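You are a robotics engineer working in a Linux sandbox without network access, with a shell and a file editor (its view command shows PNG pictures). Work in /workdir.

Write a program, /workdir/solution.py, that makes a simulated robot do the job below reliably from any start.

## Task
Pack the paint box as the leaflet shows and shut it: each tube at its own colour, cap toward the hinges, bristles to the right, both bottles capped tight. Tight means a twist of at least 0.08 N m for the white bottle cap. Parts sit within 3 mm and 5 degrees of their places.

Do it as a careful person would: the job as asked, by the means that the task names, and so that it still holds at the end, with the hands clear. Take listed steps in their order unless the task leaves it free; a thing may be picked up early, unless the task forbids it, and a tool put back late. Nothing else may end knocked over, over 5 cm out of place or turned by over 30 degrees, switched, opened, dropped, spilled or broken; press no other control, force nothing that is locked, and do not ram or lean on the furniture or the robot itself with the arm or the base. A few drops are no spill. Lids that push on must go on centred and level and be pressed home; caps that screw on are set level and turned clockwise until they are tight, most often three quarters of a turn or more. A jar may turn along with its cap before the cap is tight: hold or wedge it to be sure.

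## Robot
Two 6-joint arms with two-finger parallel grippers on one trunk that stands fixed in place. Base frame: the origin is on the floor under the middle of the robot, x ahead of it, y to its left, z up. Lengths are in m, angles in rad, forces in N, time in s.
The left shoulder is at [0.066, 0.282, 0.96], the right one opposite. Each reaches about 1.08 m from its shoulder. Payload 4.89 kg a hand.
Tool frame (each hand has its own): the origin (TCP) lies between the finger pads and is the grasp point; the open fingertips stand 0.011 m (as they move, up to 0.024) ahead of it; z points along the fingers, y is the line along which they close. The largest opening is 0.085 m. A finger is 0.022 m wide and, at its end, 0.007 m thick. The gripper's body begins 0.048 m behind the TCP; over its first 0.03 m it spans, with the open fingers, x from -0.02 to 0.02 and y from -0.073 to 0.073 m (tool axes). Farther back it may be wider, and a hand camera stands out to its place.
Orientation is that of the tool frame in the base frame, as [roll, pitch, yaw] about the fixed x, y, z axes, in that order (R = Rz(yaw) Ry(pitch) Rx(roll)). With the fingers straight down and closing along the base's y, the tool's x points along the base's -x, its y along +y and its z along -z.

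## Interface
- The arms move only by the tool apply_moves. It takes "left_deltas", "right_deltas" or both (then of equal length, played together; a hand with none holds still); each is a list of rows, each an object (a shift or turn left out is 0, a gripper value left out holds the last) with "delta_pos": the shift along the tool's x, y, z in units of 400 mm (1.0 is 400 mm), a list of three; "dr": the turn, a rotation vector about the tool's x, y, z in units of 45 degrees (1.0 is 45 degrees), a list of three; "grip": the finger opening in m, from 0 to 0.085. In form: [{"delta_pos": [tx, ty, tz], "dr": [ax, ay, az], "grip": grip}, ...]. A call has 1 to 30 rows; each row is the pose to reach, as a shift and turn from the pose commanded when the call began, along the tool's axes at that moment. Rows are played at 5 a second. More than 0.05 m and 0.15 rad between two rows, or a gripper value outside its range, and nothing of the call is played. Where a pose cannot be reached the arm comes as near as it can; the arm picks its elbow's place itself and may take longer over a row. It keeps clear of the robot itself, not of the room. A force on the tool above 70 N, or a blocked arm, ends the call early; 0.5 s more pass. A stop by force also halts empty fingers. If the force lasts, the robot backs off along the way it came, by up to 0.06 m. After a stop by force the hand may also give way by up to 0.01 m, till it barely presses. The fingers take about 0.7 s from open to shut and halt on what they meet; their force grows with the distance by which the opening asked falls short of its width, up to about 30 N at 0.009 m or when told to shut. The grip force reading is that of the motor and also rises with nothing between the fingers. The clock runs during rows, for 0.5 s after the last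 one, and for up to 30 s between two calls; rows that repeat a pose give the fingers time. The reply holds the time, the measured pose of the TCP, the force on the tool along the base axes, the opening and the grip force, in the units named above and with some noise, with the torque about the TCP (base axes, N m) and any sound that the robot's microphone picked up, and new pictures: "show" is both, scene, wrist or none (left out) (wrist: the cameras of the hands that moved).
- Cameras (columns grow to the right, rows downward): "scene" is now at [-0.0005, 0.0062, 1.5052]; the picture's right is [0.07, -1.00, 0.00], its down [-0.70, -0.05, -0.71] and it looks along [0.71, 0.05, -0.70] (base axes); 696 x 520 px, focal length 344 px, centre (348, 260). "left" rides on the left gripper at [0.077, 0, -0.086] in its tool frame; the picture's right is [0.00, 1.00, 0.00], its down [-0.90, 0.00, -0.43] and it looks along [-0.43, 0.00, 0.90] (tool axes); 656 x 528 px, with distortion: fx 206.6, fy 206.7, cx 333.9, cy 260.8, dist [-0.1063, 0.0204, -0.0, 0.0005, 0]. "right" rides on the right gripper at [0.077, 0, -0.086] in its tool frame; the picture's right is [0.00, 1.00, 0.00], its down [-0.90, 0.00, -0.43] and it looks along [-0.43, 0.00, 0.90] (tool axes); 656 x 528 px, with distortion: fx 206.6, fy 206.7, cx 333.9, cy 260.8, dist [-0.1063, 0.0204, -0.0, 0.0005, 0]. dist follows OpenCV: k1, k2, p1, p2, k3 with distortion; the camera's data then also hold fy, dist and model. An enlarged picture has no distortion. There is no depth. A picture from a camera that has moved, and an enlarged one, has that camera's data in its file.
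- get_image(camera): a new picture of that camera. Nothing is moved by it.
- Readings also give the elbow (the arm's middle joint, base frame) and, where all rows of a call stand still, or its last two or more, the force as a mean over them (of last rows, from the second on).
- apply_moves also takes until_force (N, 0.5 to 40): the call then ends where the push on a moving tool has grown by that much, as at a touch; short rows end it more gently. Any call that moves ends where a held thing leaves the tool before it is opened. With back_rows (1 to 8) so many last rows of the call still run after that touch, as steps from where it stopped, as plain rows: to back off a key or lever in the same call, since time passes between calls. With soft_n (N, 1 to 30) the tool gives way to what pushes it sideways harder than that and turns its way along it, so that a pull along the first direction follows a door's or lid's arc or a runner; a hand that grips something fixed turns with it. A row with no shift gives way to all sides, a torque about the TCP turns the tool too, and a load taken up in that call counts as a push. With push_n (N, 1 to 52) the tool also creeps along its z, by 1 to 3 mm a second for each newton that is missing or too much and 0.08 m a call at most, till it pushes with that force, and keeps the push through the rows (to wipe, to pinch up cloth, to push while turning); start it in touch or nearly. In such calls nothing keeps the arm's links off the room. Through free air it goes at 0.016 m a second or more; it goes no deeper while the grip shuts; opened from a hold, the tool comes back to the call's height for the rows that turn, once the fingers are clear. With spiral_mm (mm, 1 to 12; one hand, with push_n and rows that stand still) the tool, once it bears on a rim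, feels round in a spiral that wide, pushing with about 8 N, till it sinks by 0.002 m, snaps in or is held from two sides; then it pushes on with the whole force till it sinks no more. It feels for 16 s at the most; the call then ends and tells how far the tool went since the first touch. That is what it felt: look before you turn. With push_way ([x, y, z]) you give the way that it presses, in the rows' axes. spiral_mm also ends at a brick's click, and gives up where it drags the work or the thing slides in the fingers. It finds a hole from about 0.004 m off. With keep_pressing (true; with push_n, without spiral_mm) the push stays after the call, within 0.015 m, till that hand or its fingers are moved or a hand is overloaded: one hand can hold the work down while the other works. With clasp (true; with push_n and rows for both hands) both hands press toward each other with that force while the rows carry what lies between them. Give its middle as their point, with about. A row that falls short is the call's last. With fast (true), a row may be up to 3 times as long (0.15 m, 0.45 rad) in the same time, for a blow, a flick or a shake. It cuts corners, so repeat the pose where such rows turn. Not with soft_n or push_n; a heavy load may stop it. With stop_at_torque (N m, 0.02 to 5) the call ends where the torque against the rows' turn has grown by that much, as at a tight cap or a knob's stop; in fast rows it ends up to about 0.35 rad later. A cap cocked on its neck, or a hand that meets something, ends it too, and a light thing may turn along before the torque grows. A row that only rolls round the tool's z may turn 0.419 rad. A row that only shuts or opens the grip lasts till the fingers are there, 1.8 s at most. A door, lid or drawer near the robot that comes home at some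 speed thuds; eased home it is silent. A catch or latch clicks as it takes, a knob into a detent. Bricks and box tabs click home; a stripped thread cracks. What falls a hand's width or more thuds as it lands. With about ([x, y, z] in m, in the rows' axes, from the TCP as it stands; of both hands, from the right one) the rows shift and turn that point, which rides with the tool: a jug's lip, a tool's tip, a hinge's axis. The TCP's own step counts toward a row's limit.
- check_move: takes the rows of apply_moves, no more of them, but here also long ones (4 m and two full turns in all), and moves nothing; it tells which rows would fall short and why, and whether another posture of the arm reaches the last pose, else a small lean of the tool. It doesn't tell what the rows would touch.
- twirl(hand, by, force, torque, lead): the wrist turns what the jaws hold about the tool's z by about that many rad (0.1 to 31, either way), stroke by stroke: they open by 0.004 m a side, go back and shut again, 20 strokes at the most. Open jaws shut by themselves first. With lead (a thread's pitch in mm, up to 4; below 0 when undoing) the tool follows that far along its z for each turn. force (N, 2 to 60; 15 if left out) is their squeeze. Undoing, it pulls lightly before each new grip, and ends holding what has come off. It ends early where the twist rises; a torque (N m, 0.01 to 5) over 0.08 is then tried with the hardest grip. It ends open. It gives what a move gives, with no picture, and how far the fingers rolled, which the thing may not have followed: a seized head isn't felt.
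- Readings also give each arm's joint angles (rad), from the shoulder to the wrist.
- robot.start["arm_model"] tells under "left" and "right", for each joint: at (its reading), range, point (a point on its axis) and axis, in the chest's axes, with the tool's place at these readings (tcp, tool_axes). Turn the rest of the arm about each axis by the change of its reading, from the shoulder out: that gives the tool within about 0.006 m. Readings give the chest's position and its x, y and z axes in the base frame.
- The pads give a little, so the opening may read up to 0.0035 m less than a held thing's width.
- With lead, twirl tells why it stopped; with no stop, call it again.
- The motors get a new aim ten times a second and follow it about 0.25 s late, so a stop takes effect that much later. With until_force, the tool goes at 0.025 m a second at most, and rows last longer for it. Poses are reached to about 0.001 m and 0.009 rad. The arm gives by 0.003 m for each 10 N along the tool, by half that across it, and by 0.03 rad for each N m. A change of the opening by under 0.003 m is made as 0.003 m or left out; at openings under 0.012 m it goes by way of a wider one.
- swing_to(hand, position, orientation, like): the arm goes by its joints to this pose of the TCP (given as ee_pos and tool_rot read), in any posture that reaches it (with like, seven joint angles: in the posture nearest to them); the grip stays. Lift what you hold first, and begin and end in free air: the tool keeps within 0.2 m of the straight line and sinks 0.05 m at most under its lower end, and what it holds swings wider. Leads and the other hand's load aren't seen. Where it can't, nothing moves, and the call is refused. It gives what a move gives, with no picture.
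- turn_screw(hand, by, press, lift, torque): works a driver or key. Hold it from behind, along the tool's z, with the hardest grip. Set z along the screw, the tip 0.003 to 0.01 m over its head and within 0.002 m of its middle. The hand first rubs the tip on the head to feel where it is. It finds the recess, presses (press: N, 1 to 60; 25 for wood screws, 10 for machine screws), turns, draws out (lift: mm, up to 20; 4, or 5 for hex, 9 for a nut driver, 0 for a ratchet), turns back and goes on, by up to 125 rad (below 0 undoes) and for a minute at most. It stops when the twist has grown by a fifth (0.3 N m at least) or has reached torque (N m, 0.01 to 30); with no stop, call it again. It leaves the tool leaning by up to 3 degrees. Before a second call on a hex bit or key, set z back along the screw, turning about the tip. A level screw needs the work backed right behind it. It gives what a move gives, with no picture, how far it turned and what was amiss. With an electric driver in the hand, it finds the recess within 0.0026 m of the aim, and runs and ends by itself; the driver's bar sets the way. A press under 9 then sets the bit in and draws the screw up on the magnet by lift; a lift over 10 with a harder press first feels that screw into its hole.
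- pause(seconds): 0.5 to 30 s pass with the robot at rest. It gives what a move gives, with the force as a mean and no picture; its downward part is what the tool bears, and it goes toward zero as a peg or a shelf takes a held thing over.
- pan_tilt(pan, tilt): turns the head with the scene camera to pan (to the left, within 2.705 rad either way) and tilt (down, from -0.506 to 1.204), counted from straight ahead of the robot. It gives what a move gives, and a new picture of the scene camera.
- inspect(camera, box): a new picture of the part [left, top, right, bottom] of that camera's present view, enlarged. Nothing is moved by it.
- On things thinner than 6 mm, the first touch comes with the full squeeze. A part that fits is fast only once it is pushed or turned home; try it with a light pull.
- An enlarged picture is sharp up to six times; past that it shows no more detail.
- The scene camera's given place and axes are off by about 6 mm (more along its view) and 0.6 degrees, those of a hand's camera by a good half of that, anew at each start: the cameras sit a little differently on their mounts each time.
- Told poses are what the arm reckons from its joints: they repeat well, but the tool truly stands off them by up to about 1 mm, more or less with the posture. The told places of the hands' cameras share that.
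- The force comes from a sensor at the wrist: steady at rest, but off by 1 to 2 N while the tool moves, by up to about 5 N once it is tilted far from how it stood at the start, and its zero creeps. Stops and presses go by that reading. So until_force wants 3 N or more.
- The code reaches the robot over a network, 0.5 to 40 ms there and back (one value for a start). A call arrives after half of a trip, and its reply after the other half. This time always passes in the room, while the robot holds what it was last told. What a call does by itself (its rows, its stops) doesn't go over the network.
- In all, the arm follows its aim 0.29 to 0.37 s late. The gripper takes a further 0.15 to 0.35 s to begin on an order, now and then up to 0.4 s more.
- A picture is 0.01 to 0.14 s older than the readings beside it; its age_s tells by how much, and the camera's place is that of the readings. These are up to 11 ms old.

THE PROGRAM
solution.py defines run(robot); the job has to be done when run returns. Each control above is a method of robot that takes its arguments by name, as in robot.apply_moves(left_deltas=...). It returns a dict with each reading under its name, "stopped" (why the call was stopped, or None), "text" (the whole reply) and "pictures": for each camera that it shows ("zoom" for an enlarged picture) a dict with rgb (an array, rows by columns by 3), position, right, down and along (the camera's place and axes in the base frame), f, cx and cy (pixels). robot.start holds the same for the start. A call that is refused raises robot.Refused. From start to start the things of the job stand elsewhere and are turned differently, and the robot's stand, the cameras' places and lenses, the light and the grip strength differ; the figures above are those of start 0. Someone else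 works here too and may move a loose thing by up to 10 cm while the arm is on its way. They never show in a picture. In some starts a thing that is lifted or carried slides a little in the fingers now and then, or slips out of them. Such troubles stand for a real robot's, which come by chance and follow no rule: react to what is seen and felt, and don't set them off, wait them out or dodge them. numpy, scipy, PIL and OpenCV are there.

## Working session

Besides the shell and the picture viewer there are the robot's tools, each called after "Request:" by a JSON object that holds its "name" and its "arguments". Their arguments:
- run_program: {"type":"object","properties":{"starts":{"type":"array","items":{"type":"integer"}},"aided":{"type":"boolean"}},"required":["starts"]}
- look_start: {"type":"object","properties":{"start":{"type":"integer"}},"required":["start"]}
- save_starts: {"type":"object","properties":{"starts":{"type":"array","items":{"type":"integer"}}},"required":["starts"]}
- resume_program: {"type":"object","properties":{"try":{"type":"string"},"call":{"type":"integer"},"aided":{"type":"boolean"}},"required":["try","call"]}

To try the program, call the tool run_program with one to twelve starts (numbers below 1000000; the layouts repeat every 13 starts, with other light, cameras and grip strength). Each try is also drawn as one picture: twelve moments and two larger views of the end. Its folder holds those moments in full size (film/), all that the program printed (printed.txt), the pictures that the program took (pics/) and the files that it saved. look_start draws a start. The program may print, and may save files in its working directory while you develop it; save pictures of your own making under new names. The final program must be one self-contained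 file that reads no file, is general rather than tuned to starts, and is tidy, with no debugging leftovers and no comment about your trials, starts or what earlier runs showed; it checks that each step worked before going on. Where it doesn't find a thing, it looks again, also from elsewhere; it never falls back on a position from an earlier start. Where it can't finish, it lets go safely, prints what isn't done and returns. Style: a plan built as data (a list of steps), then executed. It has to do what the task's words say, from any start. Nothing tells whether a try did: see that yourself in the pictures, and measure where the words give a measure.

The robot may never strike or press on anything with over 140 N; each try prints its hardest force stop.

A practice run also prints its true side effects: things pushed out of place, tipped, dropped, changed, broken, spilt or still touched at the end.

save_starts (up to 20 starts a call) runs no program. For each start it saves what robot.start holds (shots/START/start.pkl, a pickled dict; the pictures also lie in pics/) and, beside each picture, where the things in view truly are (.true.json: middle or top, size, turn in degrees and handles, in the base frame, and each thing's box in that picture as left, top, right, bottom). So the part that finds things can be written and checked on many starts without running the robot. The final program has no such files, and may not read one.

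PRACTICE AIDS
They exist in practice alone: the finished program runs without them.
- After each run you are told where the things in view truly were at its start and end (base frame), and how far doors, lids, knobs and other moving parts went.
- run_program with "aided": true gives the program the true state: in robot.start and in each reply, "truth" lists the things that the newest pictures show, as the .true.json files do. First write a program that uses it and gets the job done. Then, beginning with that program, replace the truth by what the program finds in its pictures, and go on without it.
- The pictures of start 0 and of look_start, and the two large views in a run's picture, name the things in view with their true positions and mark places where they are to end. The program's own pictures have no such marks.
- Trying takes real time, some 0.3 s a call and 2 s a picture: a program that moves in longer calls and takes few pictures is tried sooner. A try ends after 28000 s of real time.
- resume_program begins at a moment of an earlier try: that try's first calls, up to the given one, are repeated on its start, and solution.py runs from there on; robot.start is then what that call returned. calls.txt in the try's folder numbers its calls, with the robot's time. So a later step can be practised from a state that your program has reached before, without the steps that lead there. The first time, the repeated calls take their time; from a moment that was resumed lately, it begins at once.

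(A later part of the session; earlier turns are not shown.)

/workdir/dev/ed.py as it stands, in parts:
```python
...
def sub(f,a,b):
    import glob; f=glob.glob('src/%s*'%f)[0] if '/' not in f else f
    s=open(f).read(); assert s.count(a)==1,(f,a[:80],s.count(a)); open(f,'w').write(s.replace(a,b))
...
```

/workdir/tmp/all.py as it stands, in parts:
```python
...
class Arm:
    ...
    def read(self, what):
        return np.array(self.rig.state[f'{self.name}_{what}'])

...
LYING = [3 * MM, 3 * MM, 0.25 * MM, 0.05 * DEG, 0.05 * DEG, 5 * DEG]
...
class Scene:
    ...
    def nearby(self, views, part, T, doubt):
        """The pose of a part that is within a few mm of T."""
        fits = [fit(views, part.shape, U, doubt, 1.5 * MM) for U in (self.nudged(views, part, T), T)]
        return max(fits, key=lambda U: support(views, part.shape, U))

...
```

```bash
cd /workdir && cat src/55_scene.py
```

```text
# ---------------------------------------------------------------------------------- what is where

# How far a pose may be off, along and about three axes, before it is fitted to pictures.
ANYHOW = [6 * MM, 6 * MM, 6 * MM, 15 * DEG, 15 * DEG, 10 * DEG]
RESTING = [3 * MM, 3 * MM, 1.5 * MM, 2 * DEG, 2 * DEG, 5 * DEG]
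LYING = [3 * MM, 3 * MM, 0.25 * MM, 0.05 * DEG, 0.05 * DEG, 5 * DEG]
FLAT = [3 * MM, 3 * MM, 1 * MM, 0.03 * DEG, 0.03 * DEG, 1 * DEG]
FAR_OFF = [3 * MM, 3 * MM, 3 * MM, 0.2 * DEG, 0.2 * DEG, 0.3 * DEG]
GRIPPED = [1 * MM, 1 * MM, 0.25 * MM, 0.3 * DEG, 0.1 * DEG, 0.3 * DEG]
SLID = [8 * MM, 1 * MM, 8 * MM, 0.5 * DEG, 15 * DEG, 0.5 * DEG]
HINGED = [1 * MM, 1 * MM, 1 * MM, 10 * DEG, 0.2 * DEG, 0.2 * DEG]
SEEN, LID_OPEN = 0.36, 95 * DEG


class Part:
    def __init__(self, kind, paint='paint'):
        self.kind, self.shape, self.paint = kind, WHITE_TUBE if paint == 'white' else kind.shape, paint
        self.pose = self.last_seen = self.seat = None
        self.sightings, self.searches, self.tried = 0, 0, []
        self.name = kind.name if paint == 'paint' else f'{paint} {kind.name}'

    def corners(self, T=None):
        return apply(self.pose if T is None else T, self.shape.corners)

    def failures(self, tool):
        """How often a try at this part with about this pose of the tool has gone wrong."""
        return sum(np.all(np.less(gap(tool, T), (0.008, 8 * DEG))) for T in self.tried)

    def lose(self):
        self.pose, self.last_seen, self.sightings = None, self.pose, 0


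class Scene:
    """The poses of the table, the bench (its mat), the box and the parts, as last seen."""

    def __init__(self):
        self.table = self.bench = self.box = None
        self.lid, self.mirages, self.table_seen = LID_OPEN, [], False
        self.tubes = {paint: Part(TUBE, paint) for paint in PAINTS}
        self.bottles, self.caps, self.brushes = ([Part(kind) for _ in range(count)]
                                                 for kind, count in ((BOTTLE, 2), (CAP, 2), (BRUSH, 3)))
        self.bar, self.divider, self.dipper = Part(BAR), Part(DIVIDER), Part(DIPPER)
        self.parts = [*self.tubes.values(), *self.bottles, *self.brushes, *self.caps, self.bar, self.divider, self.dipper]

    def case(self, box=None):
        box = self.box if box is None else box
        return [(BOX.shape, box), (LID, box @ hinged(self.lid))]

    def loose(self, *but):
        return [(part.shape, part.pose) for part in self.parts if part.pose is not None and part not in but]

    def furniture(self):
        return [(TABLE, self.table), (BENCH, self.bench)]

    def things(self, *but):
        """All that the hands keep clear of, the large things first."""
        return self.furniture() + [(BOX.shape, self.box), (LID_BERTH, self.box @ hinged(self.lid))] + self.loose(*but)

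    def within(self, frame, places, half, middle=(0, 0)):
        """Which places lie over a rectangle of a frame."""
        return np.all(np.abs((places[..., :2] - frame[:2, 3]) @ frame[:2, :2] - middle) < half, axis=-1)

    def in_box(self, T):
        return self.within(self.box, T[:3, 3], (0.16, 0.102)) and T[2, 3] < MAT_TOP + 0.065

    def move_box(self, box):
        """The box is now here, and so is what lies in it."""
        for part in self.parts:
            if part.pose is not None and self.in_box(part.pose):
                part.pose = box @ inv(self.box) @ part.pose
        self.box = box

    def find_bench(self, views):
        views = [view.among(self.case()) for view in views]
        found = Chart(views, *TABLE_CORNERS, 5 * MM).search(MAT, TABLE_TOP, 3)
        mats = [T @ turn('z', np.pi * (T[1, 0] > 0)) for _, T in found]
        mats = [fit(views, MAT.shape, likeliest(views, MAT.shape, T, T, BOX_SPANS), FLAT, 3 * MM) for T in mats]
        mats = [T for T in mats if grade(views, MAT.shape, T) > SEEN]
        if not mats:
            raise Trouble('the mat is not in sight')
        self.bench = levelled(max(mats, key=lambda T: grade(views, MAT.shape, T)), MAT_TOP)

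    def find_table(self, views):
        """Find the table by its edges. If the front one doesn't show, the table is taken to lie square under the mat."""
        def fitted(T):
            for spans in ([0, 0.05, 0, 0, 0, 8 * DEG], [0.09, 0, 0, 0, 0, 0]):
                T = likeliest(views, TOP, T, T, spans, faint=40)
            return fit(views, TOP, T, FLAT, 3 * MM)

        views = [view.among(self.case() + [(MAT.shape, self.bench)]) for view in views]
        T = max((fitted(self.bench @ shift(y=y)) for y in (-0.03, 0, 0.03, 0.06)), key=lambda T: explained(views, TOP, T))
        index, _, strength = edges_borne(views, TOP, T)
        self.table_seen = strength[TOP.points[index, 1] < TOP.low[0, 1] + MM].sum() > 30
        self.table = levelled(T, MAT_TOP) if self.table_seen else self.bench

    def find_box(self, views):
        found = Chart(views, *TABLE_CORNERS, 5 * MM).search(BOX, MAT_TOP, 3)
        if not found:
            raise Trouble('the box is not in sight')
        boxes = [fit(views, BOX.shape, T, FLAT, 8 * MM) for _, T in found]
        self.move_box(levelled(max(boxes, key=lambda T: grade(views, BOX.shape, T)), MAT_TOP))

    def refit_box(self, views):
        """Follow the box by a small shift; tells whether it was still there."""
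        def fitted(T):
            T = fit(views, BOX.shape, T, FLAT, 3 * MM)
            return support(views, BOX.shape, T), T

        views, level = [view.among(self.case()[1:] + self.loose()) for view in views], levelled(self.box, MAT_TOP)
        mark, box = fitted(level)
        if mark < 0.55:
            mark, box = max((mark, box), fitted(likeliest(views, BOX.shape, level, level, BOX_SPANS)), key=lambda pair: pair[0])
        if mark > 0.4:
            self.move_box(box)
        return mark > 0.4

    def refit_lid(self, views):
        """Find how far the lid is open: about as far as was thought, or else it has fallen shut or back."""
        def evidence(T):
            uncovered = [view.among([(LID, T)] + self.loose()) for view in views]
            return explained(views, LID, T) + explained(uncovered, BOX.shape, self.box)

        lids = [fit(views, LID, self.box @ hinged(angle), HINGED, 8 * MM, self.box[:3, :3]) for angle in (self.lid, 0, LID_OPEN)]
        T = max(lids, key=evidence)
        if support(views, LID, T) > SEEN:
            self.lid = -six_of(inv(self.box) @ T)[3]

    def follow_box(self, views):
        """Find the box in views of the whole table, though it may have been moved or its lid may have fallen."""
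        if not self.refit_box(views):
            self.refit_lid(views)
            if not self.refit_box(views):
                self.find_box(views)

    def need_open_lid(self):
        if self.lid < 80 * DEG:
            raise Trouble('the lid has fallen shut')

    def squared(self, kind, T):
        """The pose of a round thing or a brush, spun about its axis so that its y lies level or along the bench."""
        if kind is BRUSH:
            return T @ turn('x', np.arctan2(-T[2, 1], T[2, 2]))
        if not kind.round:
            return T
        y = np.cross(UP, T[:3, 2]) if np.hypot(*T[:2, 2]) > 0.1 else np.cross(T[:3, 2], self.bench[:3, 0])
        return pose(T[:3, 3], np.stack([np.cross(unit(y), T[:3, 2]), unit(y), T[:3, 2]], axis=1))

    def ground(self, places):
        """The height of the mat or the table under these places."""
        return np.where(self.within(self.bench, places, (0.42, 0.15)), MAT_TOP, TABLE_TOP)

    def laid(self, kind, T, well_above=4 * MM):
        """The pose nearest to T at which a thing lies flat, and on the mat or the table unless it is well above them."""
        T = self.squared(kind, T)
        resting, twin = max(((lie, twin) for lie, _ in kind.lies for twin in kind.twins),
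                            key=lambda pair: pair[0][2, :3] @ (T @ pair[1])[2, :3])
        foot = T @ twin @ inv(resting)
        height = min((MAT_TOP, TABLE_TOP), key=lambda level: abs(level - foot[2, 3]))
        height = max(height if abs(height - foot[2, 3]) < well_above else foot[2, 3], self.ground(T[:3, 3]))
        flat = levelled(foot, height) @ resting
        return pose((*T[:2, 3], flat[2, 3]), flat[:3, :3])

    def grade(self, views, part, T, known=()):
        """How well the views bear out a part at a pose, and not at all if it would be sunk in the mat or the table."""
        corners = part.corners(T)
        return grade(views, part.shape, T, part.paint, known) * np.all(corners[:, 2] > self.ground(corners) - 6 * MM)

    def clear_views(self, views, part):
        return [view.among(self.case() + self.loose(part) + [(FIXTURES, self.bench)]) for view in views]

    def nudged(self, views, part, T):
        return likeliest(views, part.shape, T, pose(T[:3, 3]), [8 * MM, 8 * MM, 0, 0, 0, 5 * DEG * (not part.kind.round)])

    def nearby(self, views, part, T, doubt):
        """The pose of a part that is within a few mm of T."""
        fits = [fit(views, part.shape, U, doubt, 1.5 * MM) for U in (self.nudged(views, part, T), T)]
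        return max(fits, key=lambda U: support(views, part.shape, U))

    def tumbled(self, views, part, T):
        """Fits of a round thing near T that stands, leans on an edge or lies, whichever way."""
        for tilt, yaw in [(0, 0), *itertools.product((25, 90), range(0, 360, 45))]:
            U = pose(T[:3, 3]) @ turn('z', yaw * DEG) @ turn('y', tilt * DEG)
            U = shift(z=np.max(self.ground(part.corners(U)) - part.corners(U)[:, 2])) @ U
            U = likeliest(views, part.shape, U, pose(U[:3, 3]), [12 * MM, 12 * MM, 0, 0, 0, 0])
            yield fit(views, part.shape, U, ANYHOW, 3 * MM)

    def afloat(self, part, T):
        """Whether a part is raised or tilted with nothing to rest on or lean against."""
        down = self.laid(part.kind, T, 1)
        if T[2, 3] < down[2, 3] + 2 * MM and gap(self.squared(part.kind, T), down)[1] < 4 * DEG:
            return False
        others = self.case() + self.loose(part) + [(FIXTURES, self.bench), (BACKDROP, self.table)]
        on_mat = self.within(self.bench, part.corners(T), (0.426, 0.156)).all()
        return room(part.shape, T, others + [(MAT.shape, self.bench)] * (not on_mat), 4 * MM, 3 * MM) > 3 * MM

    def settled(self, views, part, T):
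        """The grade and pose of a part that is about at T. It lies flat unless the views speak against that."""
        def best_fit(T):
            flats = [self.laid(part.kind, T)]
            if part.kind is BAR and not self.in_box(T):
                flats = [self.laid(BAR, T @ roll, 1) for roll in (LEVEL, ROLLED)]
                flats = [likeliest(views, part.shape, U, levelled(U, U[2, 3]), [0, 16 * MM, 0, 0, 0, 5 * DEG]) for U in flats]
            fits = [(self.nearby(views, part, U, LYING), 1) for U in flats] + [
                (fit(views, part.shape, T, ANYHOW, 4 * MM), 0.86),
                (fit(views, part.shape, self.nearby(views, part, T, RESTING), ANYHOW, 2 * MM), 0.86)]
            return fits[np.argmax([self.grade(views, part, U) * trust * 0.7 ** self.afloat(part, U) for U, trust in fits])][0]

        views, thought = self.clear_views(views, part), T
        T = best_fit(T)
        if part.kind.round and not self.in_box(T) and self.grade(views, part, T) < 0.6:
            others = [U for U in self.tumbled(views, part, thought) if self.grade(views, part, U) > 1.25 * SEEN]
            T = max([T, *others], key=lambda U: explained(views, part.shape, U))
        if part.kind is DIPPER or part.kind is CAP and not self.in_box(T):
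            T = max((T, best_fit(T @ OVERTURNED)), key=lambda U: explained(views, part.shape, U))
        return self.grade(views, part, T), self.squared(part.kind, T)

    def chart(self, views, low, high, *but):
        """A map of a piece of the table, without what is known to be there already."""
        chart = Chart(views, low, high, 2 * MM)
        chart.blank_out(self.case() + self.loose(*but) + [(BACKDROP, self.table)])
        return chart

    def candidates(self, chart, part, count=1):
        """Where things like this part seem to lie on the table, with their grades, the best first."""
        def on_mat(places):
            return self.within(self.bench, places, (0.445, 0.175))

        def on_table(places):
            return self.within(self.table, places, (0.6, 0.355), (0, 0.095)) & ~self.within(self.bench, places, (0.42, 0.15))

        levels = [(MAT_TOP, on_mat), (TABLE_TOP, on_table)] + [(MAT_TOP + 0.012, on_mat)] * (part.kind is BRUSH)
        found = [pair for height, allowed in levels for pair in chart.search(part.kind, height, count + 10, allowed)]
        found = sorted(found, key=lambda pair: -pair[0])[:2 * count + 14]
        return self.borne_out(chart.views, part, found + [(1.0, self.bench @ STAND)] * (part.kind is DIVIDER), RESTING)

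    def best_way_round(self, views, part, T):
        """A round thing on its side looks much the same after a quarter turn; this tells which way it lies."""
        ways = [pose(T[:3, 3], turn('z', quarters * np.pi / 2)[:3, :3] @ T[:3, :3]) for quarters in range(4 if abs(T[2, 2]) < 0.5 else 1)]
        fits = [fit(views, part.shape, self.nudged(views, part, way), LYING, 1.5 * MM) for way in ways]
        return max(fits, key=lambda U: support(views, part.shape, U))

    def taken(self, part, T):
        """Whether another part of the same kind is known to be at a pose."""
        return any(other.kind is part.kind and other is not part and other.pose is not None
                   and gap(T, other.pose)[0] < 7 * MM for other in self.parts)

    def possible(self, part, T):
        """Whether a part could be at a pose: not inside anything else, and not up in the air."""
        others = self.case() + self.loose(part) + [(FIXTURES, self.bench)] * part.kind.round
        return (not self.taken(part, T)
                and any(room(part.shape, shift(z=up) @ T, others, 0, -2.5 * MM) > -2.5 * MM for up in (0, 2 * MM))
                and room(part.shape, T, self.furniture() + others, 8 * MM, 7 * MM) < 7 * MM)

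    def borne_out(self, views, part, found, doubt):
        """Fit and grade the poses that a search has found, and leave out those at which other things are."""
        views, graded, kept = self.clear_views(views, part), [], []
        others = self.case() + self.loose(part) + [(FIXTURES, self.bench), (MAT.shape, self.bench)]
        known = [outlines(view, others) for view in views]
        for score, T in found:
            T = self.best_way_round(views, part, T) if part.kind.round else T
            if part.kind is BAR:
                T = fit(views, part.shape, T, RESTING, 3 * MM)
                T = likeliest(views, part.shape, T, T, [0.06, 0, 0, 0, 0, 0])
            T = fit(views, part.shape, T, doubt, 3 * MM)
            flat = self.laid(part.kind, T)
            if 2 * MM < flat[2, 3] - T[2, 3] < 12 * MM:
                T = max((T, self.nearby(views, part, flat, LYING)), key=lambda U: self.grade(views, part, U))
            elif abs(flat[2, 3] - T[2, 3]) < 2 * MM and flat[2, :3] @ self.squared(part.kind, T)[2, :3] > np.cos(4 * DEG):
                T = flat
            trust = score ** 0.2 * (1 if self.within(self.bench, T[:3, 3], (0.445, 0.175)) else 0.8)
            trust *= 0.6 ** sum(kind is part.kind and gap(T, U)[0] < 0.015 for kind, U in self.mirages)
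            trust *= 0.8 if part.kind.round and T[2, 2] < 0.5 else 1
            if self.possible(part, T):
                graded.append((self.grade(views, part, T, known), trust, self.squared(part.kind, T)))
        for mark, _, T in sorted(graded, key=lambda entry: -entry[0] * entry[1]):
            if room(part.shape, T, [(part.shape, U) for _, U in kept]) > 1 * MM:
                kept.append((mark, T))
        return kept

    def find_near(self, views, part, place):
        """Find a part that has fallen or been moved, on the table or on any level of the box."""
        chart = Chart(views, place[:2] - 0.14 - part.kind.radius, place[:2] + 0.14 + part.kind.radius, 2 * MM)
        chart.blank_out([(BACKDROP, self.table)])
        found = [pair for height in MAT_TOP + np.array([-12, 0, 6, 12, 18, 26, 34]) * MM
                 for pair in chart.search(part.kind, height, 6)]
        found = [(score, T) for score, T in found if not self.taken(part, T)]
        graded = self.borne_out(views, part, sorted(found, key=lambda pair: -pair[0])[:30], ANYHOW)
        part.pose = next((self.settled(views, part, T)[1] for mark, T in graded if mark > SEEN), None)

    def find_parts(self, views):
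        """Find all parts whose places are not known, the plainest kinds first."""
        chart = self.chart(views, *TABLE_CORNERS)
        for kind in (TUBE, BOTTLE, BRUSH, CAP, BAR, DIVIDER, DIPPER):
            missing = [part for part in self.parts if part.kind is kind and part.pose is None]
            if not missing:
                continue
            poses = [T for mark, T in self.candidates(chart, Part(kind), len(missing))[:len(missing)] if mark > 0.2]
            if kind is TUBE and poses:
                paints = name_paints([self.paint_of(views, T) for T in poses], [part.paint for part in missing])
                missing = [self.tubes[paint] for paint in paints]
            for part, T in zip(missing, poses):
                part.pose = T
            chart.blank_out([(kind.shape, T) for T in poses] + [(REST, self.bench)] * (kind is BRUSH))

    def paint_of(self, views, T):
        seen, names = map(np.concatenate, zip(*[surface_tints(view.among(self.case()), TUBE.shape, T) for view in views]))
        return np.median(seen[names == 'paint'], axis=0)
```

```bash
cd /workdir && cat src/72_handling.py
```

```text
# ---------------------------------------------------------------------------------- taking and putting

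# The fingers close under a tube's width in small steps, until the force in N is just enough to carry it level.
TUBE_SQUEEZES, TUBE_FORCE = np.arange(0.7, 2.3, 0.25) * MM, 2.0
WIGGLE = [(x * size * MM, y * size * MM) for size in (1.4, 2.8) for x, y in ((0, 1), (0, -1), (1, 0), (-1, 0))]


class Seat:
    """A part's place in the box (in mm), how deep it is let in there, and how far off it may seem to sit.

    Each release is a shift to the right and upward (in mm) and a turn (in degrees) at which it may be let go.
    """

    def __init__(self, place, depth, resting=LEVEL, releases=((0, 0.3, 0),), off=2.4, askew=4 * DEG):
        self.place, self.resting, self.releases = shift(*np.array(place) * MM), resting, releases
        self.pose, self.depth, self.off, self.askew = self.place @ resting, depth * MM, np.array(off) * MM, askew

    def stations(self, box):
        return [Station(box @ self.place @ shift(x * MM, 0, z * MM) @ turn('z', yaw * DEG) @ self.resting,
                        abs(yaw) + 0.4 * z, final=True) for x, z, yaw in self.releases]

    def takes(self, box, kind, T):
        """Whether a thing at this pose sits in the seat."""
        seated = box @ self.pose
        if kind.round:
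            askew = np.arccos(np.clip(seated[:3, 2] @ T[:3, 2], -1, 1))
        else:
            trust = np.where(np.arange(3) == kind.axis, 0.5, 1.0)
            askew = min(np.linalg.norm(six_of(inv(seated @ twin) @ T)[3:] * trust) for twin in kind.twins)
        x, y, z = (inv(seated) @ T)[:3, 3] / self.off
        return np.linalg.norm([x, y, max(z, -z / 2)]) < 1 and askew < self.askew


class Handler(Watcher):
    """The robot at the bench, as it moves parts."""

    def close_on(self, part, hold):
        """Close the fingers on a part; tells whether they have it. A tube dents, so it gets only a light squeeze."""
        arm = hold.arm
        if part.kind is not TUBE:
            arm.jaws(hold.grip.width - 9 * MM)
            return -3 * MM < arm.width - hold.grip.width < 2.5 * MM
        points = apply(inv(hold.tool) @ part.pose, part.shape.points)
        width = np.ptp(points[(np.abs(points[:, 0]) < PAD[0][0] * MM) & (points[:, 2] < tip_ahead(hold.grip.width)), 1])
        for squeeze in TUBE_SQUEEZES:
            arm.jaws(width - squeeze)
            if arm.squeeze() > TUBE_FORCE:
                return True
            arm.jaws(hold.opening)
        return False

    def grasp(self, part, hold):
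        """Feel down round a part and take hold of it."""
        arm = hold.arm
        arm.steer(hold.backed(0.028), 0.7 * MM)
        if arm.feel(hold.tool, 5) > 2 * MM:
            arm.move(hold.backed())
            raise Trouble(f'the fingers met something on their way to the {part.name}')
        if not self.close_on(part, hold):
            self.release(hold)
            raise Trouble(f'the fingers did not close on the {part.name}')
        arm.held, arm.held_width, arm.mishaps = part, arm.width, 0
        arm.in_hand = hold.grip.centred(inv(arm.pose) @ part.pose)
        if part.kind is BAR:
            # The bar rolls till two sides lie on the pads, and the opening tells which two those are.
            roll = turn('x', np.arctan2(arm.in_hand[1, 2], arm.in_hand[1, 1]))
            arm.in_hand = arm.in_hand @ roll @ (LEVEL if arm.width < 13 * MM else ROLLED)

    def release(self, hold):
        arm = hold.arm
        arm.jaws(hold.opening)
        arm.held, hold.tool = None, arm.aim
        arm.move(hold.backed())

    def take(self, part, hold):
        """Close a hand on a part, unless a close look shows that it may need another grip; tells whether it did."""
        thought = part.pose
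        leeway = 2.5 if hold.cost > POOR_HOLD and not part.sightings else 8 if part.sightings < 3 else 20
        self.sight(hold.arm, part, hold.backed(), hold.opening)
        seen = min((part.pose @ twin for twin in part.kind.twins), key=lambda T: gap(T, thought)[1])
        off, askew = gap(thought, seen)
        part.pose, hold.tool = seen, seen @ inv(thought) @ hold.tool
        if max(off / MM, askew / DEG) > leeway or hand_room(hold.tool, hold.opening, self.scene.things(part)) < -0.3 * MM:
            return False
        self.grasp(part, hold)
        part.sightings = 0
        return True

    def hand_over(self, part, giving, taking):
        self.travel(giving.arm, giving.tool)
        if self.take(part, taking):
            self.release(giving)
            self.park(giving.arm)
        giving.arm.in_hand = inv(giving.arm.pose) @ part.pose

    def set_down(self, part, hold):
        arm = hold.arm
        self.travel(arm, shift(z=HOVER) @ hold.tool)
        arm.feel(shift(z=-2 * MM) @ hold.tool, step=0.002)
        part.pose = self.scene.squared(part.kind, hold.part_pose)
        self.release(hold)

    def line_up(self, part, hold, height):
        """Look at the load and the box, and bring the load over its place; tells whether it sat as was thought."""
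        arm, scene = hold.arm, self.scene
        seated, part.pose = inv(scene.box) @ hold.part_pose, arm.pose @ arm.in_hand
        view = arm.look(np.vstack([part.corners(), part.corners(hold.part_pose)]), 0.012)
        if not scene.refit_box([view]):
            self.look_round()
            return False
        hold.part_pose, part.pose = scene.box @ seated, arm.pose @ arm.in_hand
        self.check_load(arm, [view, self.side_view(arm, hold.part_pose)])
        tool = hold.part_pose @ inv(arm.in_hand)
        off, askew = gap(tool, hold.tool)
        if off > 3 * MM or askew > 3 * DEG:
            return False
        hold.tool = tool
        arm.steer(shift(z=height) @ tool, 0.25 * MM if arm.aim[2, 3] < tool[2, 3] + height + 3 * MM else 1)
        return True

    def work_in(self, hold):
        """Press a load lightly on the rim that has stopped it, and shift it about; tells whether it sank in."""
        arm = hold.arm
        for offset in WIGGLE:
            aside, height = self.scene.box[:3, :2] @ offset, arm.pose[2, 3]
            arm.press(shift(*aside) @ hold.tool, 5)
            if arm.pose[2, 3] < height - 1.2 * MM:
                tool = shift(*aside * 0.5) @ hold.tool
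                arm.move(shift(z=max(0.0, arm.pose[2, 3] - tool[2, 3])) @ tool)
                if arm.pose[2, 3] < tool[2, 3] + 1 * MM or arm.feel(tool, 6, 0.0015) < 2 * MM:
                    return True
        return False

    def insert(self, part, hold, seat):
        """Let a part into its place, let go of it and see how it sits."""
        arm, scene, entry = hold.arm, self.scene, seat.depth + 3 * MM
        self.travel(arm, shift(z=HOVER) @ hold.tool)
        if not (self.line_up(part, hold, entry) and self.line_up(part, hold, entry)):
            return
        if arm.feel(hold.tool, step=0.0015) > 2 * MM and not self.work_in(hold):
            arm.move(shift(z=HOVER) @ hold.tool)
            raise Trouble(f'the {part.name} did not go in')
        self.release(hold)
        part.pose = scene.box @ seat.pose
        view = arm.look(part.corners(), 0.015)
        scene.refit_box([view])
        if not self.shows_seated([view], part):
            self.sight(arm, part, hold.backed(), hold.opening)

    def drag(self, part, arm, tool, step):
        """Set the shut fingertips lightly on a part and draw it along."""
        thought = part.pose
        self.sight(arm, part, shift(z=HOVER) @ tool, 0)
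        if gap(thought, part.pose)[0] < 5 * MM:
            part.tried.append(tool)
            arm.move(shift(z=0.012) @ tool)
            arm.feel(shift(z=-0.015) @ tool, 3, 0.002)
            arm.press(shift(*step) @ tool, 3)
            arm.move(shift(z=HOVER) @ arm.aim)
            part.pose = shift(*step) @ part.pose
            self.sight(arm, part, arm.aim, 0)

    def advance(self, part, goals, seat=None):
        """Make the next move that brings a part nearer to one of its goals."""
        if self.holder(part) and self.holder(part).mishaps > 1:
            self.give_up(part)
            if part.pose is None:
                return None
        route = Route(self.scene, self.rig.arms, part, goals)
        holds = route.holds()
        if not holds:
            drag = not self.holder(part) and route.drag()
            if drag:
                return self.drag(part, *drag)
            self.give_up(part)
            raise Trouble(f'there is no way to move the {part.name}')
        hold = holds[0]
        part.tried.append(hold.tool)
        if hold.arm.held is not part:
            if self.take(part, hold):
                hold.arm.move(shift(z=HOVER) @ hold.arm.aim)
        elif hold.station.airborne:
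            self.hand_over(part, *holds[:2])
        elif hold.station.final and seat:
            self.insert(part, hold, seat)
        else:
            self.set_down(part, hold)
        part.tried.pop()

    def give_up(self, part):
        """Put a part down wherever there is room, if a hand has it, and forget where it is."""
        for arm in self.rig.arms:
            if arm.held is part:
                route = Route(self.scene, [arm], part)
                holds = route.to_free_spot()
                if holds:
                    self.set_down(part, holds[0])
        if not self.holder(part):
            part.lose()

    def holder(self, part):
        return next((arm for arm in self.rig.arms if arm.held is part), None)

    def recover(self, trouble):
        """After a mishap, find out what the hands still hold, and lift those that are close to things."""
        print(trouble)
        self.rig.call('pause', seconds=1)
        for arm in self.rig.arms:
            arm.mishaps += 1
            if arm.lost_load():
                part, arm.held = arm.held, None
                if not self.holder(part):
                    part.pose = arm.pose @ arm.in_hand
                    part.lose()
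            if self.scene.bench is not None and hand_room(arm.pose, arm.width, self.scene.things(arm.held)) < 0.008:
                arm.play(arm.path(shift(z=HOVER) @ arm.aim))

    def persist(self, done, attempt, tries, failure):
        """Make attempts until something is done, recovering from each mishap."""
        for _ in range(tries):
            if done():
                return
            try:
                attempt()
            except MISHAPS as trouble:
                self.recover(trouble)
        if not done():
            raise Trouble(failure)

    def is_seated(self, part, seat):
        return part.pose is not None and not self.holder(part) and seat.takes(self.scene.box, part.kind, part.pose)

    def shows_seated(self, views, part):
        """Whether pictures show a part in its seat."""
        scene = self.scene
        views = scene.clear_views(views, part)
        part.pose = scene.nearby(views, part, scene.box @ part.seat.pose, RESTING)
        return scene.grade(views, part, part.pose) > SEEN and self.is_seated(part, part.seat)

    def pack(self, part, seat):
        def attempt():
            self.scene.need_open_lid()
            if part.pose is None:
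                self.look_for(part)
            else:
                self.advance(part, seat.stations(self.scene.box), seat)

        part.seat = seat
        self.persist(lambda: self.is_seated(part, seat), attempt, 24, f'the {part.name} is not in its place')

    def check(self, parts):
        """Look into the box, look closer at the parts that seem to have shifted, and put back those that have."""
        scene, unchecked = self.scene, list(parts)

        def attempt():
            views = self.look_about(scene.box[:3, 3])
            scene.refit_box(views)
            for part in [part for part in unchecked if not self.shows_seated(views, part)]:
                closer = self.look_about(part.pose[:3, 3], part.kind.radius)
                scene.refit_box(closer)
                mark, part.pose = scene.settled(closer, part, part.pose)
                if mark < SEEN:
                    part.lose()
            unchecked.clear()

        self.persist(lambda: not unchecked, attempt, 3, 'the inside of the box is not seen')
        for part in parts:
            self.pack(part, part.seat)
```

```bash
cd /workdir && cat dev/ed.py && cat dev/t91.py && cat dev/build.sh && ls runs 2>/dev/null | tail -12; ls
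```

```text
import os; os.chdir('/workdir')
def sub(f,a,b):
    import glob; f=glob.glob('src/%s*'%f)[0] if '/' not in f else f
    s=open(f).read(); assert s.count(a)==1,(f,a[:80],s.count(a)); open(f,'w').write(s.replace(a,b))
def between(f,a,z,b):
    "replace from the start of a up to (not including) z"
    import glob; f=glob.glob('src/%s*'%f)[0] if '/' not in f else f
    s=open(f).read(); assert s.count(a)==1,(f,a[:80],s.count(a)); i=s.index(a); j=s.index(z,i+1) if z else len(s); open(f,'w').write(s[:i]+b+s[j:])
exec(open('dev/lib.py').read())
import re
for run in ['051_start112','051_start117','046_start98','051_start116','051_start118','046_start102','046_start103']:
    L=open(f'runs/{run}/log.txt').read()
    for n in map(int,re.findall(r'settled v(\d+) keeper bar',L)):
        (a,_),(b,S)=loadd('runs/'+run,n-1),loadd('runs/'+run,n)
        if a.d['arm']!=b.d['arm'] or S.bar.pose is None or S.in_box(S.bar.pose): continue
        T=S.bar.pose; views=S.clear_views([a,b],S.bar); out=[]
        for roll in (LEVEL,ROLLED):
            U=S.laid(BAR,T@roll,1); U=likeliest(views,BAR.shape,U,levelled(U,U[2,3]),[0,16*MM,0,0,0,5*DEG]); U=S.nearby(views,S.bar,U,LYING)
            out.append('%s %d e%d y%.1f'%('L' if abs(U[2,2])>.7 else 'R',100*S.grade(views,S.bar,U),explained(views,BAR.shape,U),1000*(inv(T)@U)[1 if abs(T[2,2])>.7 else 2,3]))
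        m,U=S.settled([a,b],S.bar,T)
        print(run,n,'z%.0f'%(T[2,3]*1000),out,'->',round(m*100),dv(inv(T)@U))
cd /workdir; cat src/*.py dev/hooks.py "$@" > solution.py; python -c "import ast;ast.parse(open('/workdir/solution.py').read())"
048_start110
048_start111
049_start105
050_start97
051_start112
051_start113
051_start114
051_start115
051_start116
051_start117
051_start118
051_start119
dev
pics
runs
shots
solution.py
src
start0
tmp
```

```bash
cd /workdir && python - <<'E'
exec(open('dev/ed.py').read())
sub('55_',"""            fits = [(self.nearby(views, part, U, LYING), 1) for U in flats] + [
""","""            fits = [(self.nearby(views, part, U, LYING), trust) for U, trust in zip(flats, (1, 0.8))] + [
""")
sub('72_',"attempt, 24, f'the {part.name} is not in its place')","attempt, 36, f'the {part.name} is not in its place')")
E
timeout 550 python dev/t91.py 2>&1 | tail -70
```

```text
051_start112 16 z759 ['L 56 e289 y-0.2', 'R 43 e59 y0.3'] -> 67 [-0.3 -0.3  0.2  1.6 -1.3  0.5]
051_start112 18 z759 ['L 54 e277 y-0.6', 'R 44 e78 y-0.0'] -> 55 [-0.6 -0.6 -0.1  0.   0.  -0. ]
051_start112 96 z747 ['L 56 e251 y10.5', 'R 41 e78 y12.1'] -> 57 [  0.3  10.5   0.1 180.    0.5  -0. ]
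051_start112 98 z747 ['L 49 e149 y0.1', 'R 50 e168 y2.0'] -> 49 [  -0.6    0.1   -0.2 -180.     0.2   -0. ]
051_start112 100 z746 ['R 56 e232 y-0.2', 'L 53 e210 y-2.1'] -> 56 [ 1.   0.2 -0.2 -0.   0.   0. ]
051_start112 102 z747 ['L 46 e98 y0.0', 'R 53 e197 y2.1'] -> 47 [ -1.7   0.    0.2 180.    0.2   0. ]
051_start112 104 z746 ['R 49 e181 y0.0', 'L 52 e170 y1.8'] -> 49 [   0.3   -0.     0.  -180.    -0.    -0.2]
051_start112 106 z747 ['L 45 e99 y0.1', 'R 50 e171 y2.2'] -> 46 [  -0.3    0.1    0.1 -180.     0.    -0. ]
051_start112 108 z746 ['R 49 e172 y0.3', 'L 49 e195 y1.5'] -> 49 [  -0.     0.1    0.3 -180.     0.    -0. ]
051_start112 110 z747 ['L 48 e109 y-0.5', 'R 53 e204 y1.7'] -> 48 [  -0.2   -0.5    0.3 -180.     0.1   -0. ]
051_start112 112 z746 ['R 50 e150 y0.5', 'L 46 e147 y1.7'] -> 50 [  -1.3    0.2    0.5 -180.    -0.    -0.1]
051_start112 114 z759 ['L 49 e133 y0.5', 'R 51 e178 y2.3'] -> 49 [   0.4    0.5    0.  -180.     0.     0. ]
051_start112 116 z758 ['R 57 e261 y0.4', 'L 53 e239 y1.3'] -> 57 [  -0.6   -0.     0.4 -180.     0.    -0.1]
051_start112 118 z759 ['L 51 e172 y-0.6', 'R 51 e192 y1.2'] -> 52 [   0.2   -0.6    0.2 -180.    -0.2   -0. ]
051_start117 67 z755 ['R 42 e103 y-3.6', 'L 28 e-116 y-7.4'] -> 62 [-0.7  3.  -3.9 -0.3 -0.2  1. ]
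051_start117 69 z758 ['R 42 e113 y0.2', 'L 43 e116 y-0.3'] -> 63 [-0.2  0.1 -0.  -0.5  0.1 -0. ]
051_start117 71 z758 ['R 38 e51 y3.3', 'L 26 e1 y-9.5'] -> 65 [ -0.2  -0.2   3.  -10.1   0.   -0.2]
051_start117 73 z758 ['R 36 e13 y0.1', 'L 43 e63 y0.0'] -> 54 [  0.4  -6.6   3.5 -14.4   0.   -0.2]
051_start117 75 z752 ['R 41 e94 y-1.5', 'L 0 e68 y-5.0'] -> 41 [-0.   6.8 -1.5 24.2  0.6  4. ]
051_start117 77 z758 ['R 37 e26 y0.2', 'L 35 e2 y-0.5'] -> 57 [-2.2  0.6 -0.4 -1.3 -1.2 -3.3]
051_start117 79 z759 ['R 39 e88 y0.2', 'L 40 e105 y1.2'] -> 52 [ 2.8  1.  -1.1 10.6 -0.3 -1.1]
051_start117 81 z747 ['L 48 e157 y2.3', 'R 51 e176 y3.3'] -> 48 [   0.3    2.3    0.2 -180.    -0.3   -0. ]
051_start117 83 z746 ['R 53 e222 y0.2', 'L 49 e112 y-1.9'] -> 54 [-0.  -0.3  0.2 -0.   0.1 -0. ]
051_start117 85 z747 ['L 46 e151 y0.6', 'R 50 e152 y1.6'] -> 46 [  -1.3    0.6    0.  -180.    -0.9    0. ]
051_start117 87 z746 ['R 50 e212 y-0.1', 'L 54 e229 y2.0'] -> 51 [  -0.5   -0.2   -0.1 -180.    -0.    -0.1]
051_start117 89 z747 ['L 42 e86 y0.3', 'R 50 e167 y2.0'] -> 43 [ -0.8   0.3  -0.1 180.    0.1  -0. ]
051_start117 91 z746 ['R 51 e190 y0.4', 'L 46 e132 y1.9'] -> 52 [  0.6   0.2   0.4 180.    0.   -0. ]
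051_start117 93 z747 ['L 46 e150 y0.7', 'R 50 e139 y1.6'] -> 47 [  -1.6    0.7    0.2 -180.    -1.3   -0. ]
051_start117 95 z746 ['R 50 e168 y-0.1', 'L 50 e166 y-2.1'] -> 51 [ 0.3  0.  -0.1 -0.  -0.  -0. ]
051_start117 97 z747 ['L 46 e151 y-0.9', 'R 52 e162 y-2.0'] -> 57 [ 0.5  0.3 -2.1  3.3  0.4  0.1]
051_start117 99 z746 ['R 52 e242 y0.1', 'L 56 e256 y-1.9'] -> 52 [ 0.5  0.   0.1  0.   0.1 -0. ]
051_start117 101 z747 ['L 43 e111 y-1.0', 'R 49 e153 y-2.1'] -> 59 [-1.1  0.2 -2.5  3.2 -0.1  0.1]
051_start117 103 z744 ['L 52 e164 y0.1', 'R 46 e102 y-1.6'] -> 52 [-0.9  0.1  3.  -3.1  0.1 -0.1]
046_start98 67 z746 ['R 59 e279 y0.4', 'L 41 e40 y-0.4'] -> 60 [ 0.7 -0.6  0.4 -0.  -0.3 -0. ]
046_start98 69 z962 ['L 9 e-367 y132.4', 'R 10 e-333 y133.1'] -> 67 [ 1.2 -0.5 -1.   1.6  0.2  0. ]
051_start116 14 z754 ['L 38 e49 y2.1', 'R 35 e-22 y2.4'] -> 66 [ 0.3  0.4  1.3 -1.2  0.4  0.1]
051_start116 92 z747 ['L 48 e153 y0.6', 'R 44 e105 y-1.4'] -> 49 [ 0.3  0.6  0.  -0.   0.   0.3]
051_start118 79 z759 ['L 60 e333 y1.3', 'R 35 e32 y-0.2'] -> 61 [-0.7  1.3 -0.1 -0.  -0.   0.2]
046_start102 12 z759 ['L 63 e478 y0.4', 'R 52 e237 y-1.0'] -> 64 [-0.7  0.4  0.2 -0.  -0.   0.1]
046_start102 87 z747 ['L 52 e160 y1.2', 'R 56 e284 y2.6'] -> 52 [-0.   1.2 -0.1  0.  -0.  -0.3]
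046_start102 89 z746 ['R 45 e64 y-0.2', 'L 58 e258 y0.5'] -> 58 [  0.7   1.2   0.5 -90.   -0.1  -0. ]
046_start102 91 z747 ['L 52 e200 y1.0', 'R 50 e220 y-0.6'] -> 53 [  -0.     1.     0.2 -180.    -0.    -0. ]
046_start103 14 z754 ['L 38 e41 y1.9', 'R 39 e54 y2.2'] -> 63 [ 0.2 -0.1  1.4 -0.9 -0.   0. ]
046_start103 89 z747 ['L 55 e229 y1.1', 'R 46 e134 y-0.7'] -> 56 [-0.2  1.1 -0.1 -0.  -0.   0.2]
```

```bash
cd /workdir && cat src/*.py > solution.py && python -c "import ast;ast.parse(open('solution.py').read())" && python -m pyflakes solution.py 2>&1 | head; wc solution.py; md5sum solution.py; cp solution.py tmp/tidy_v2.py
```

```text
python3.13: No module named pyflakes
  2293  15626 122125 solution.py
2c1b63e9661984643562490ec66ef113  solution.py
```

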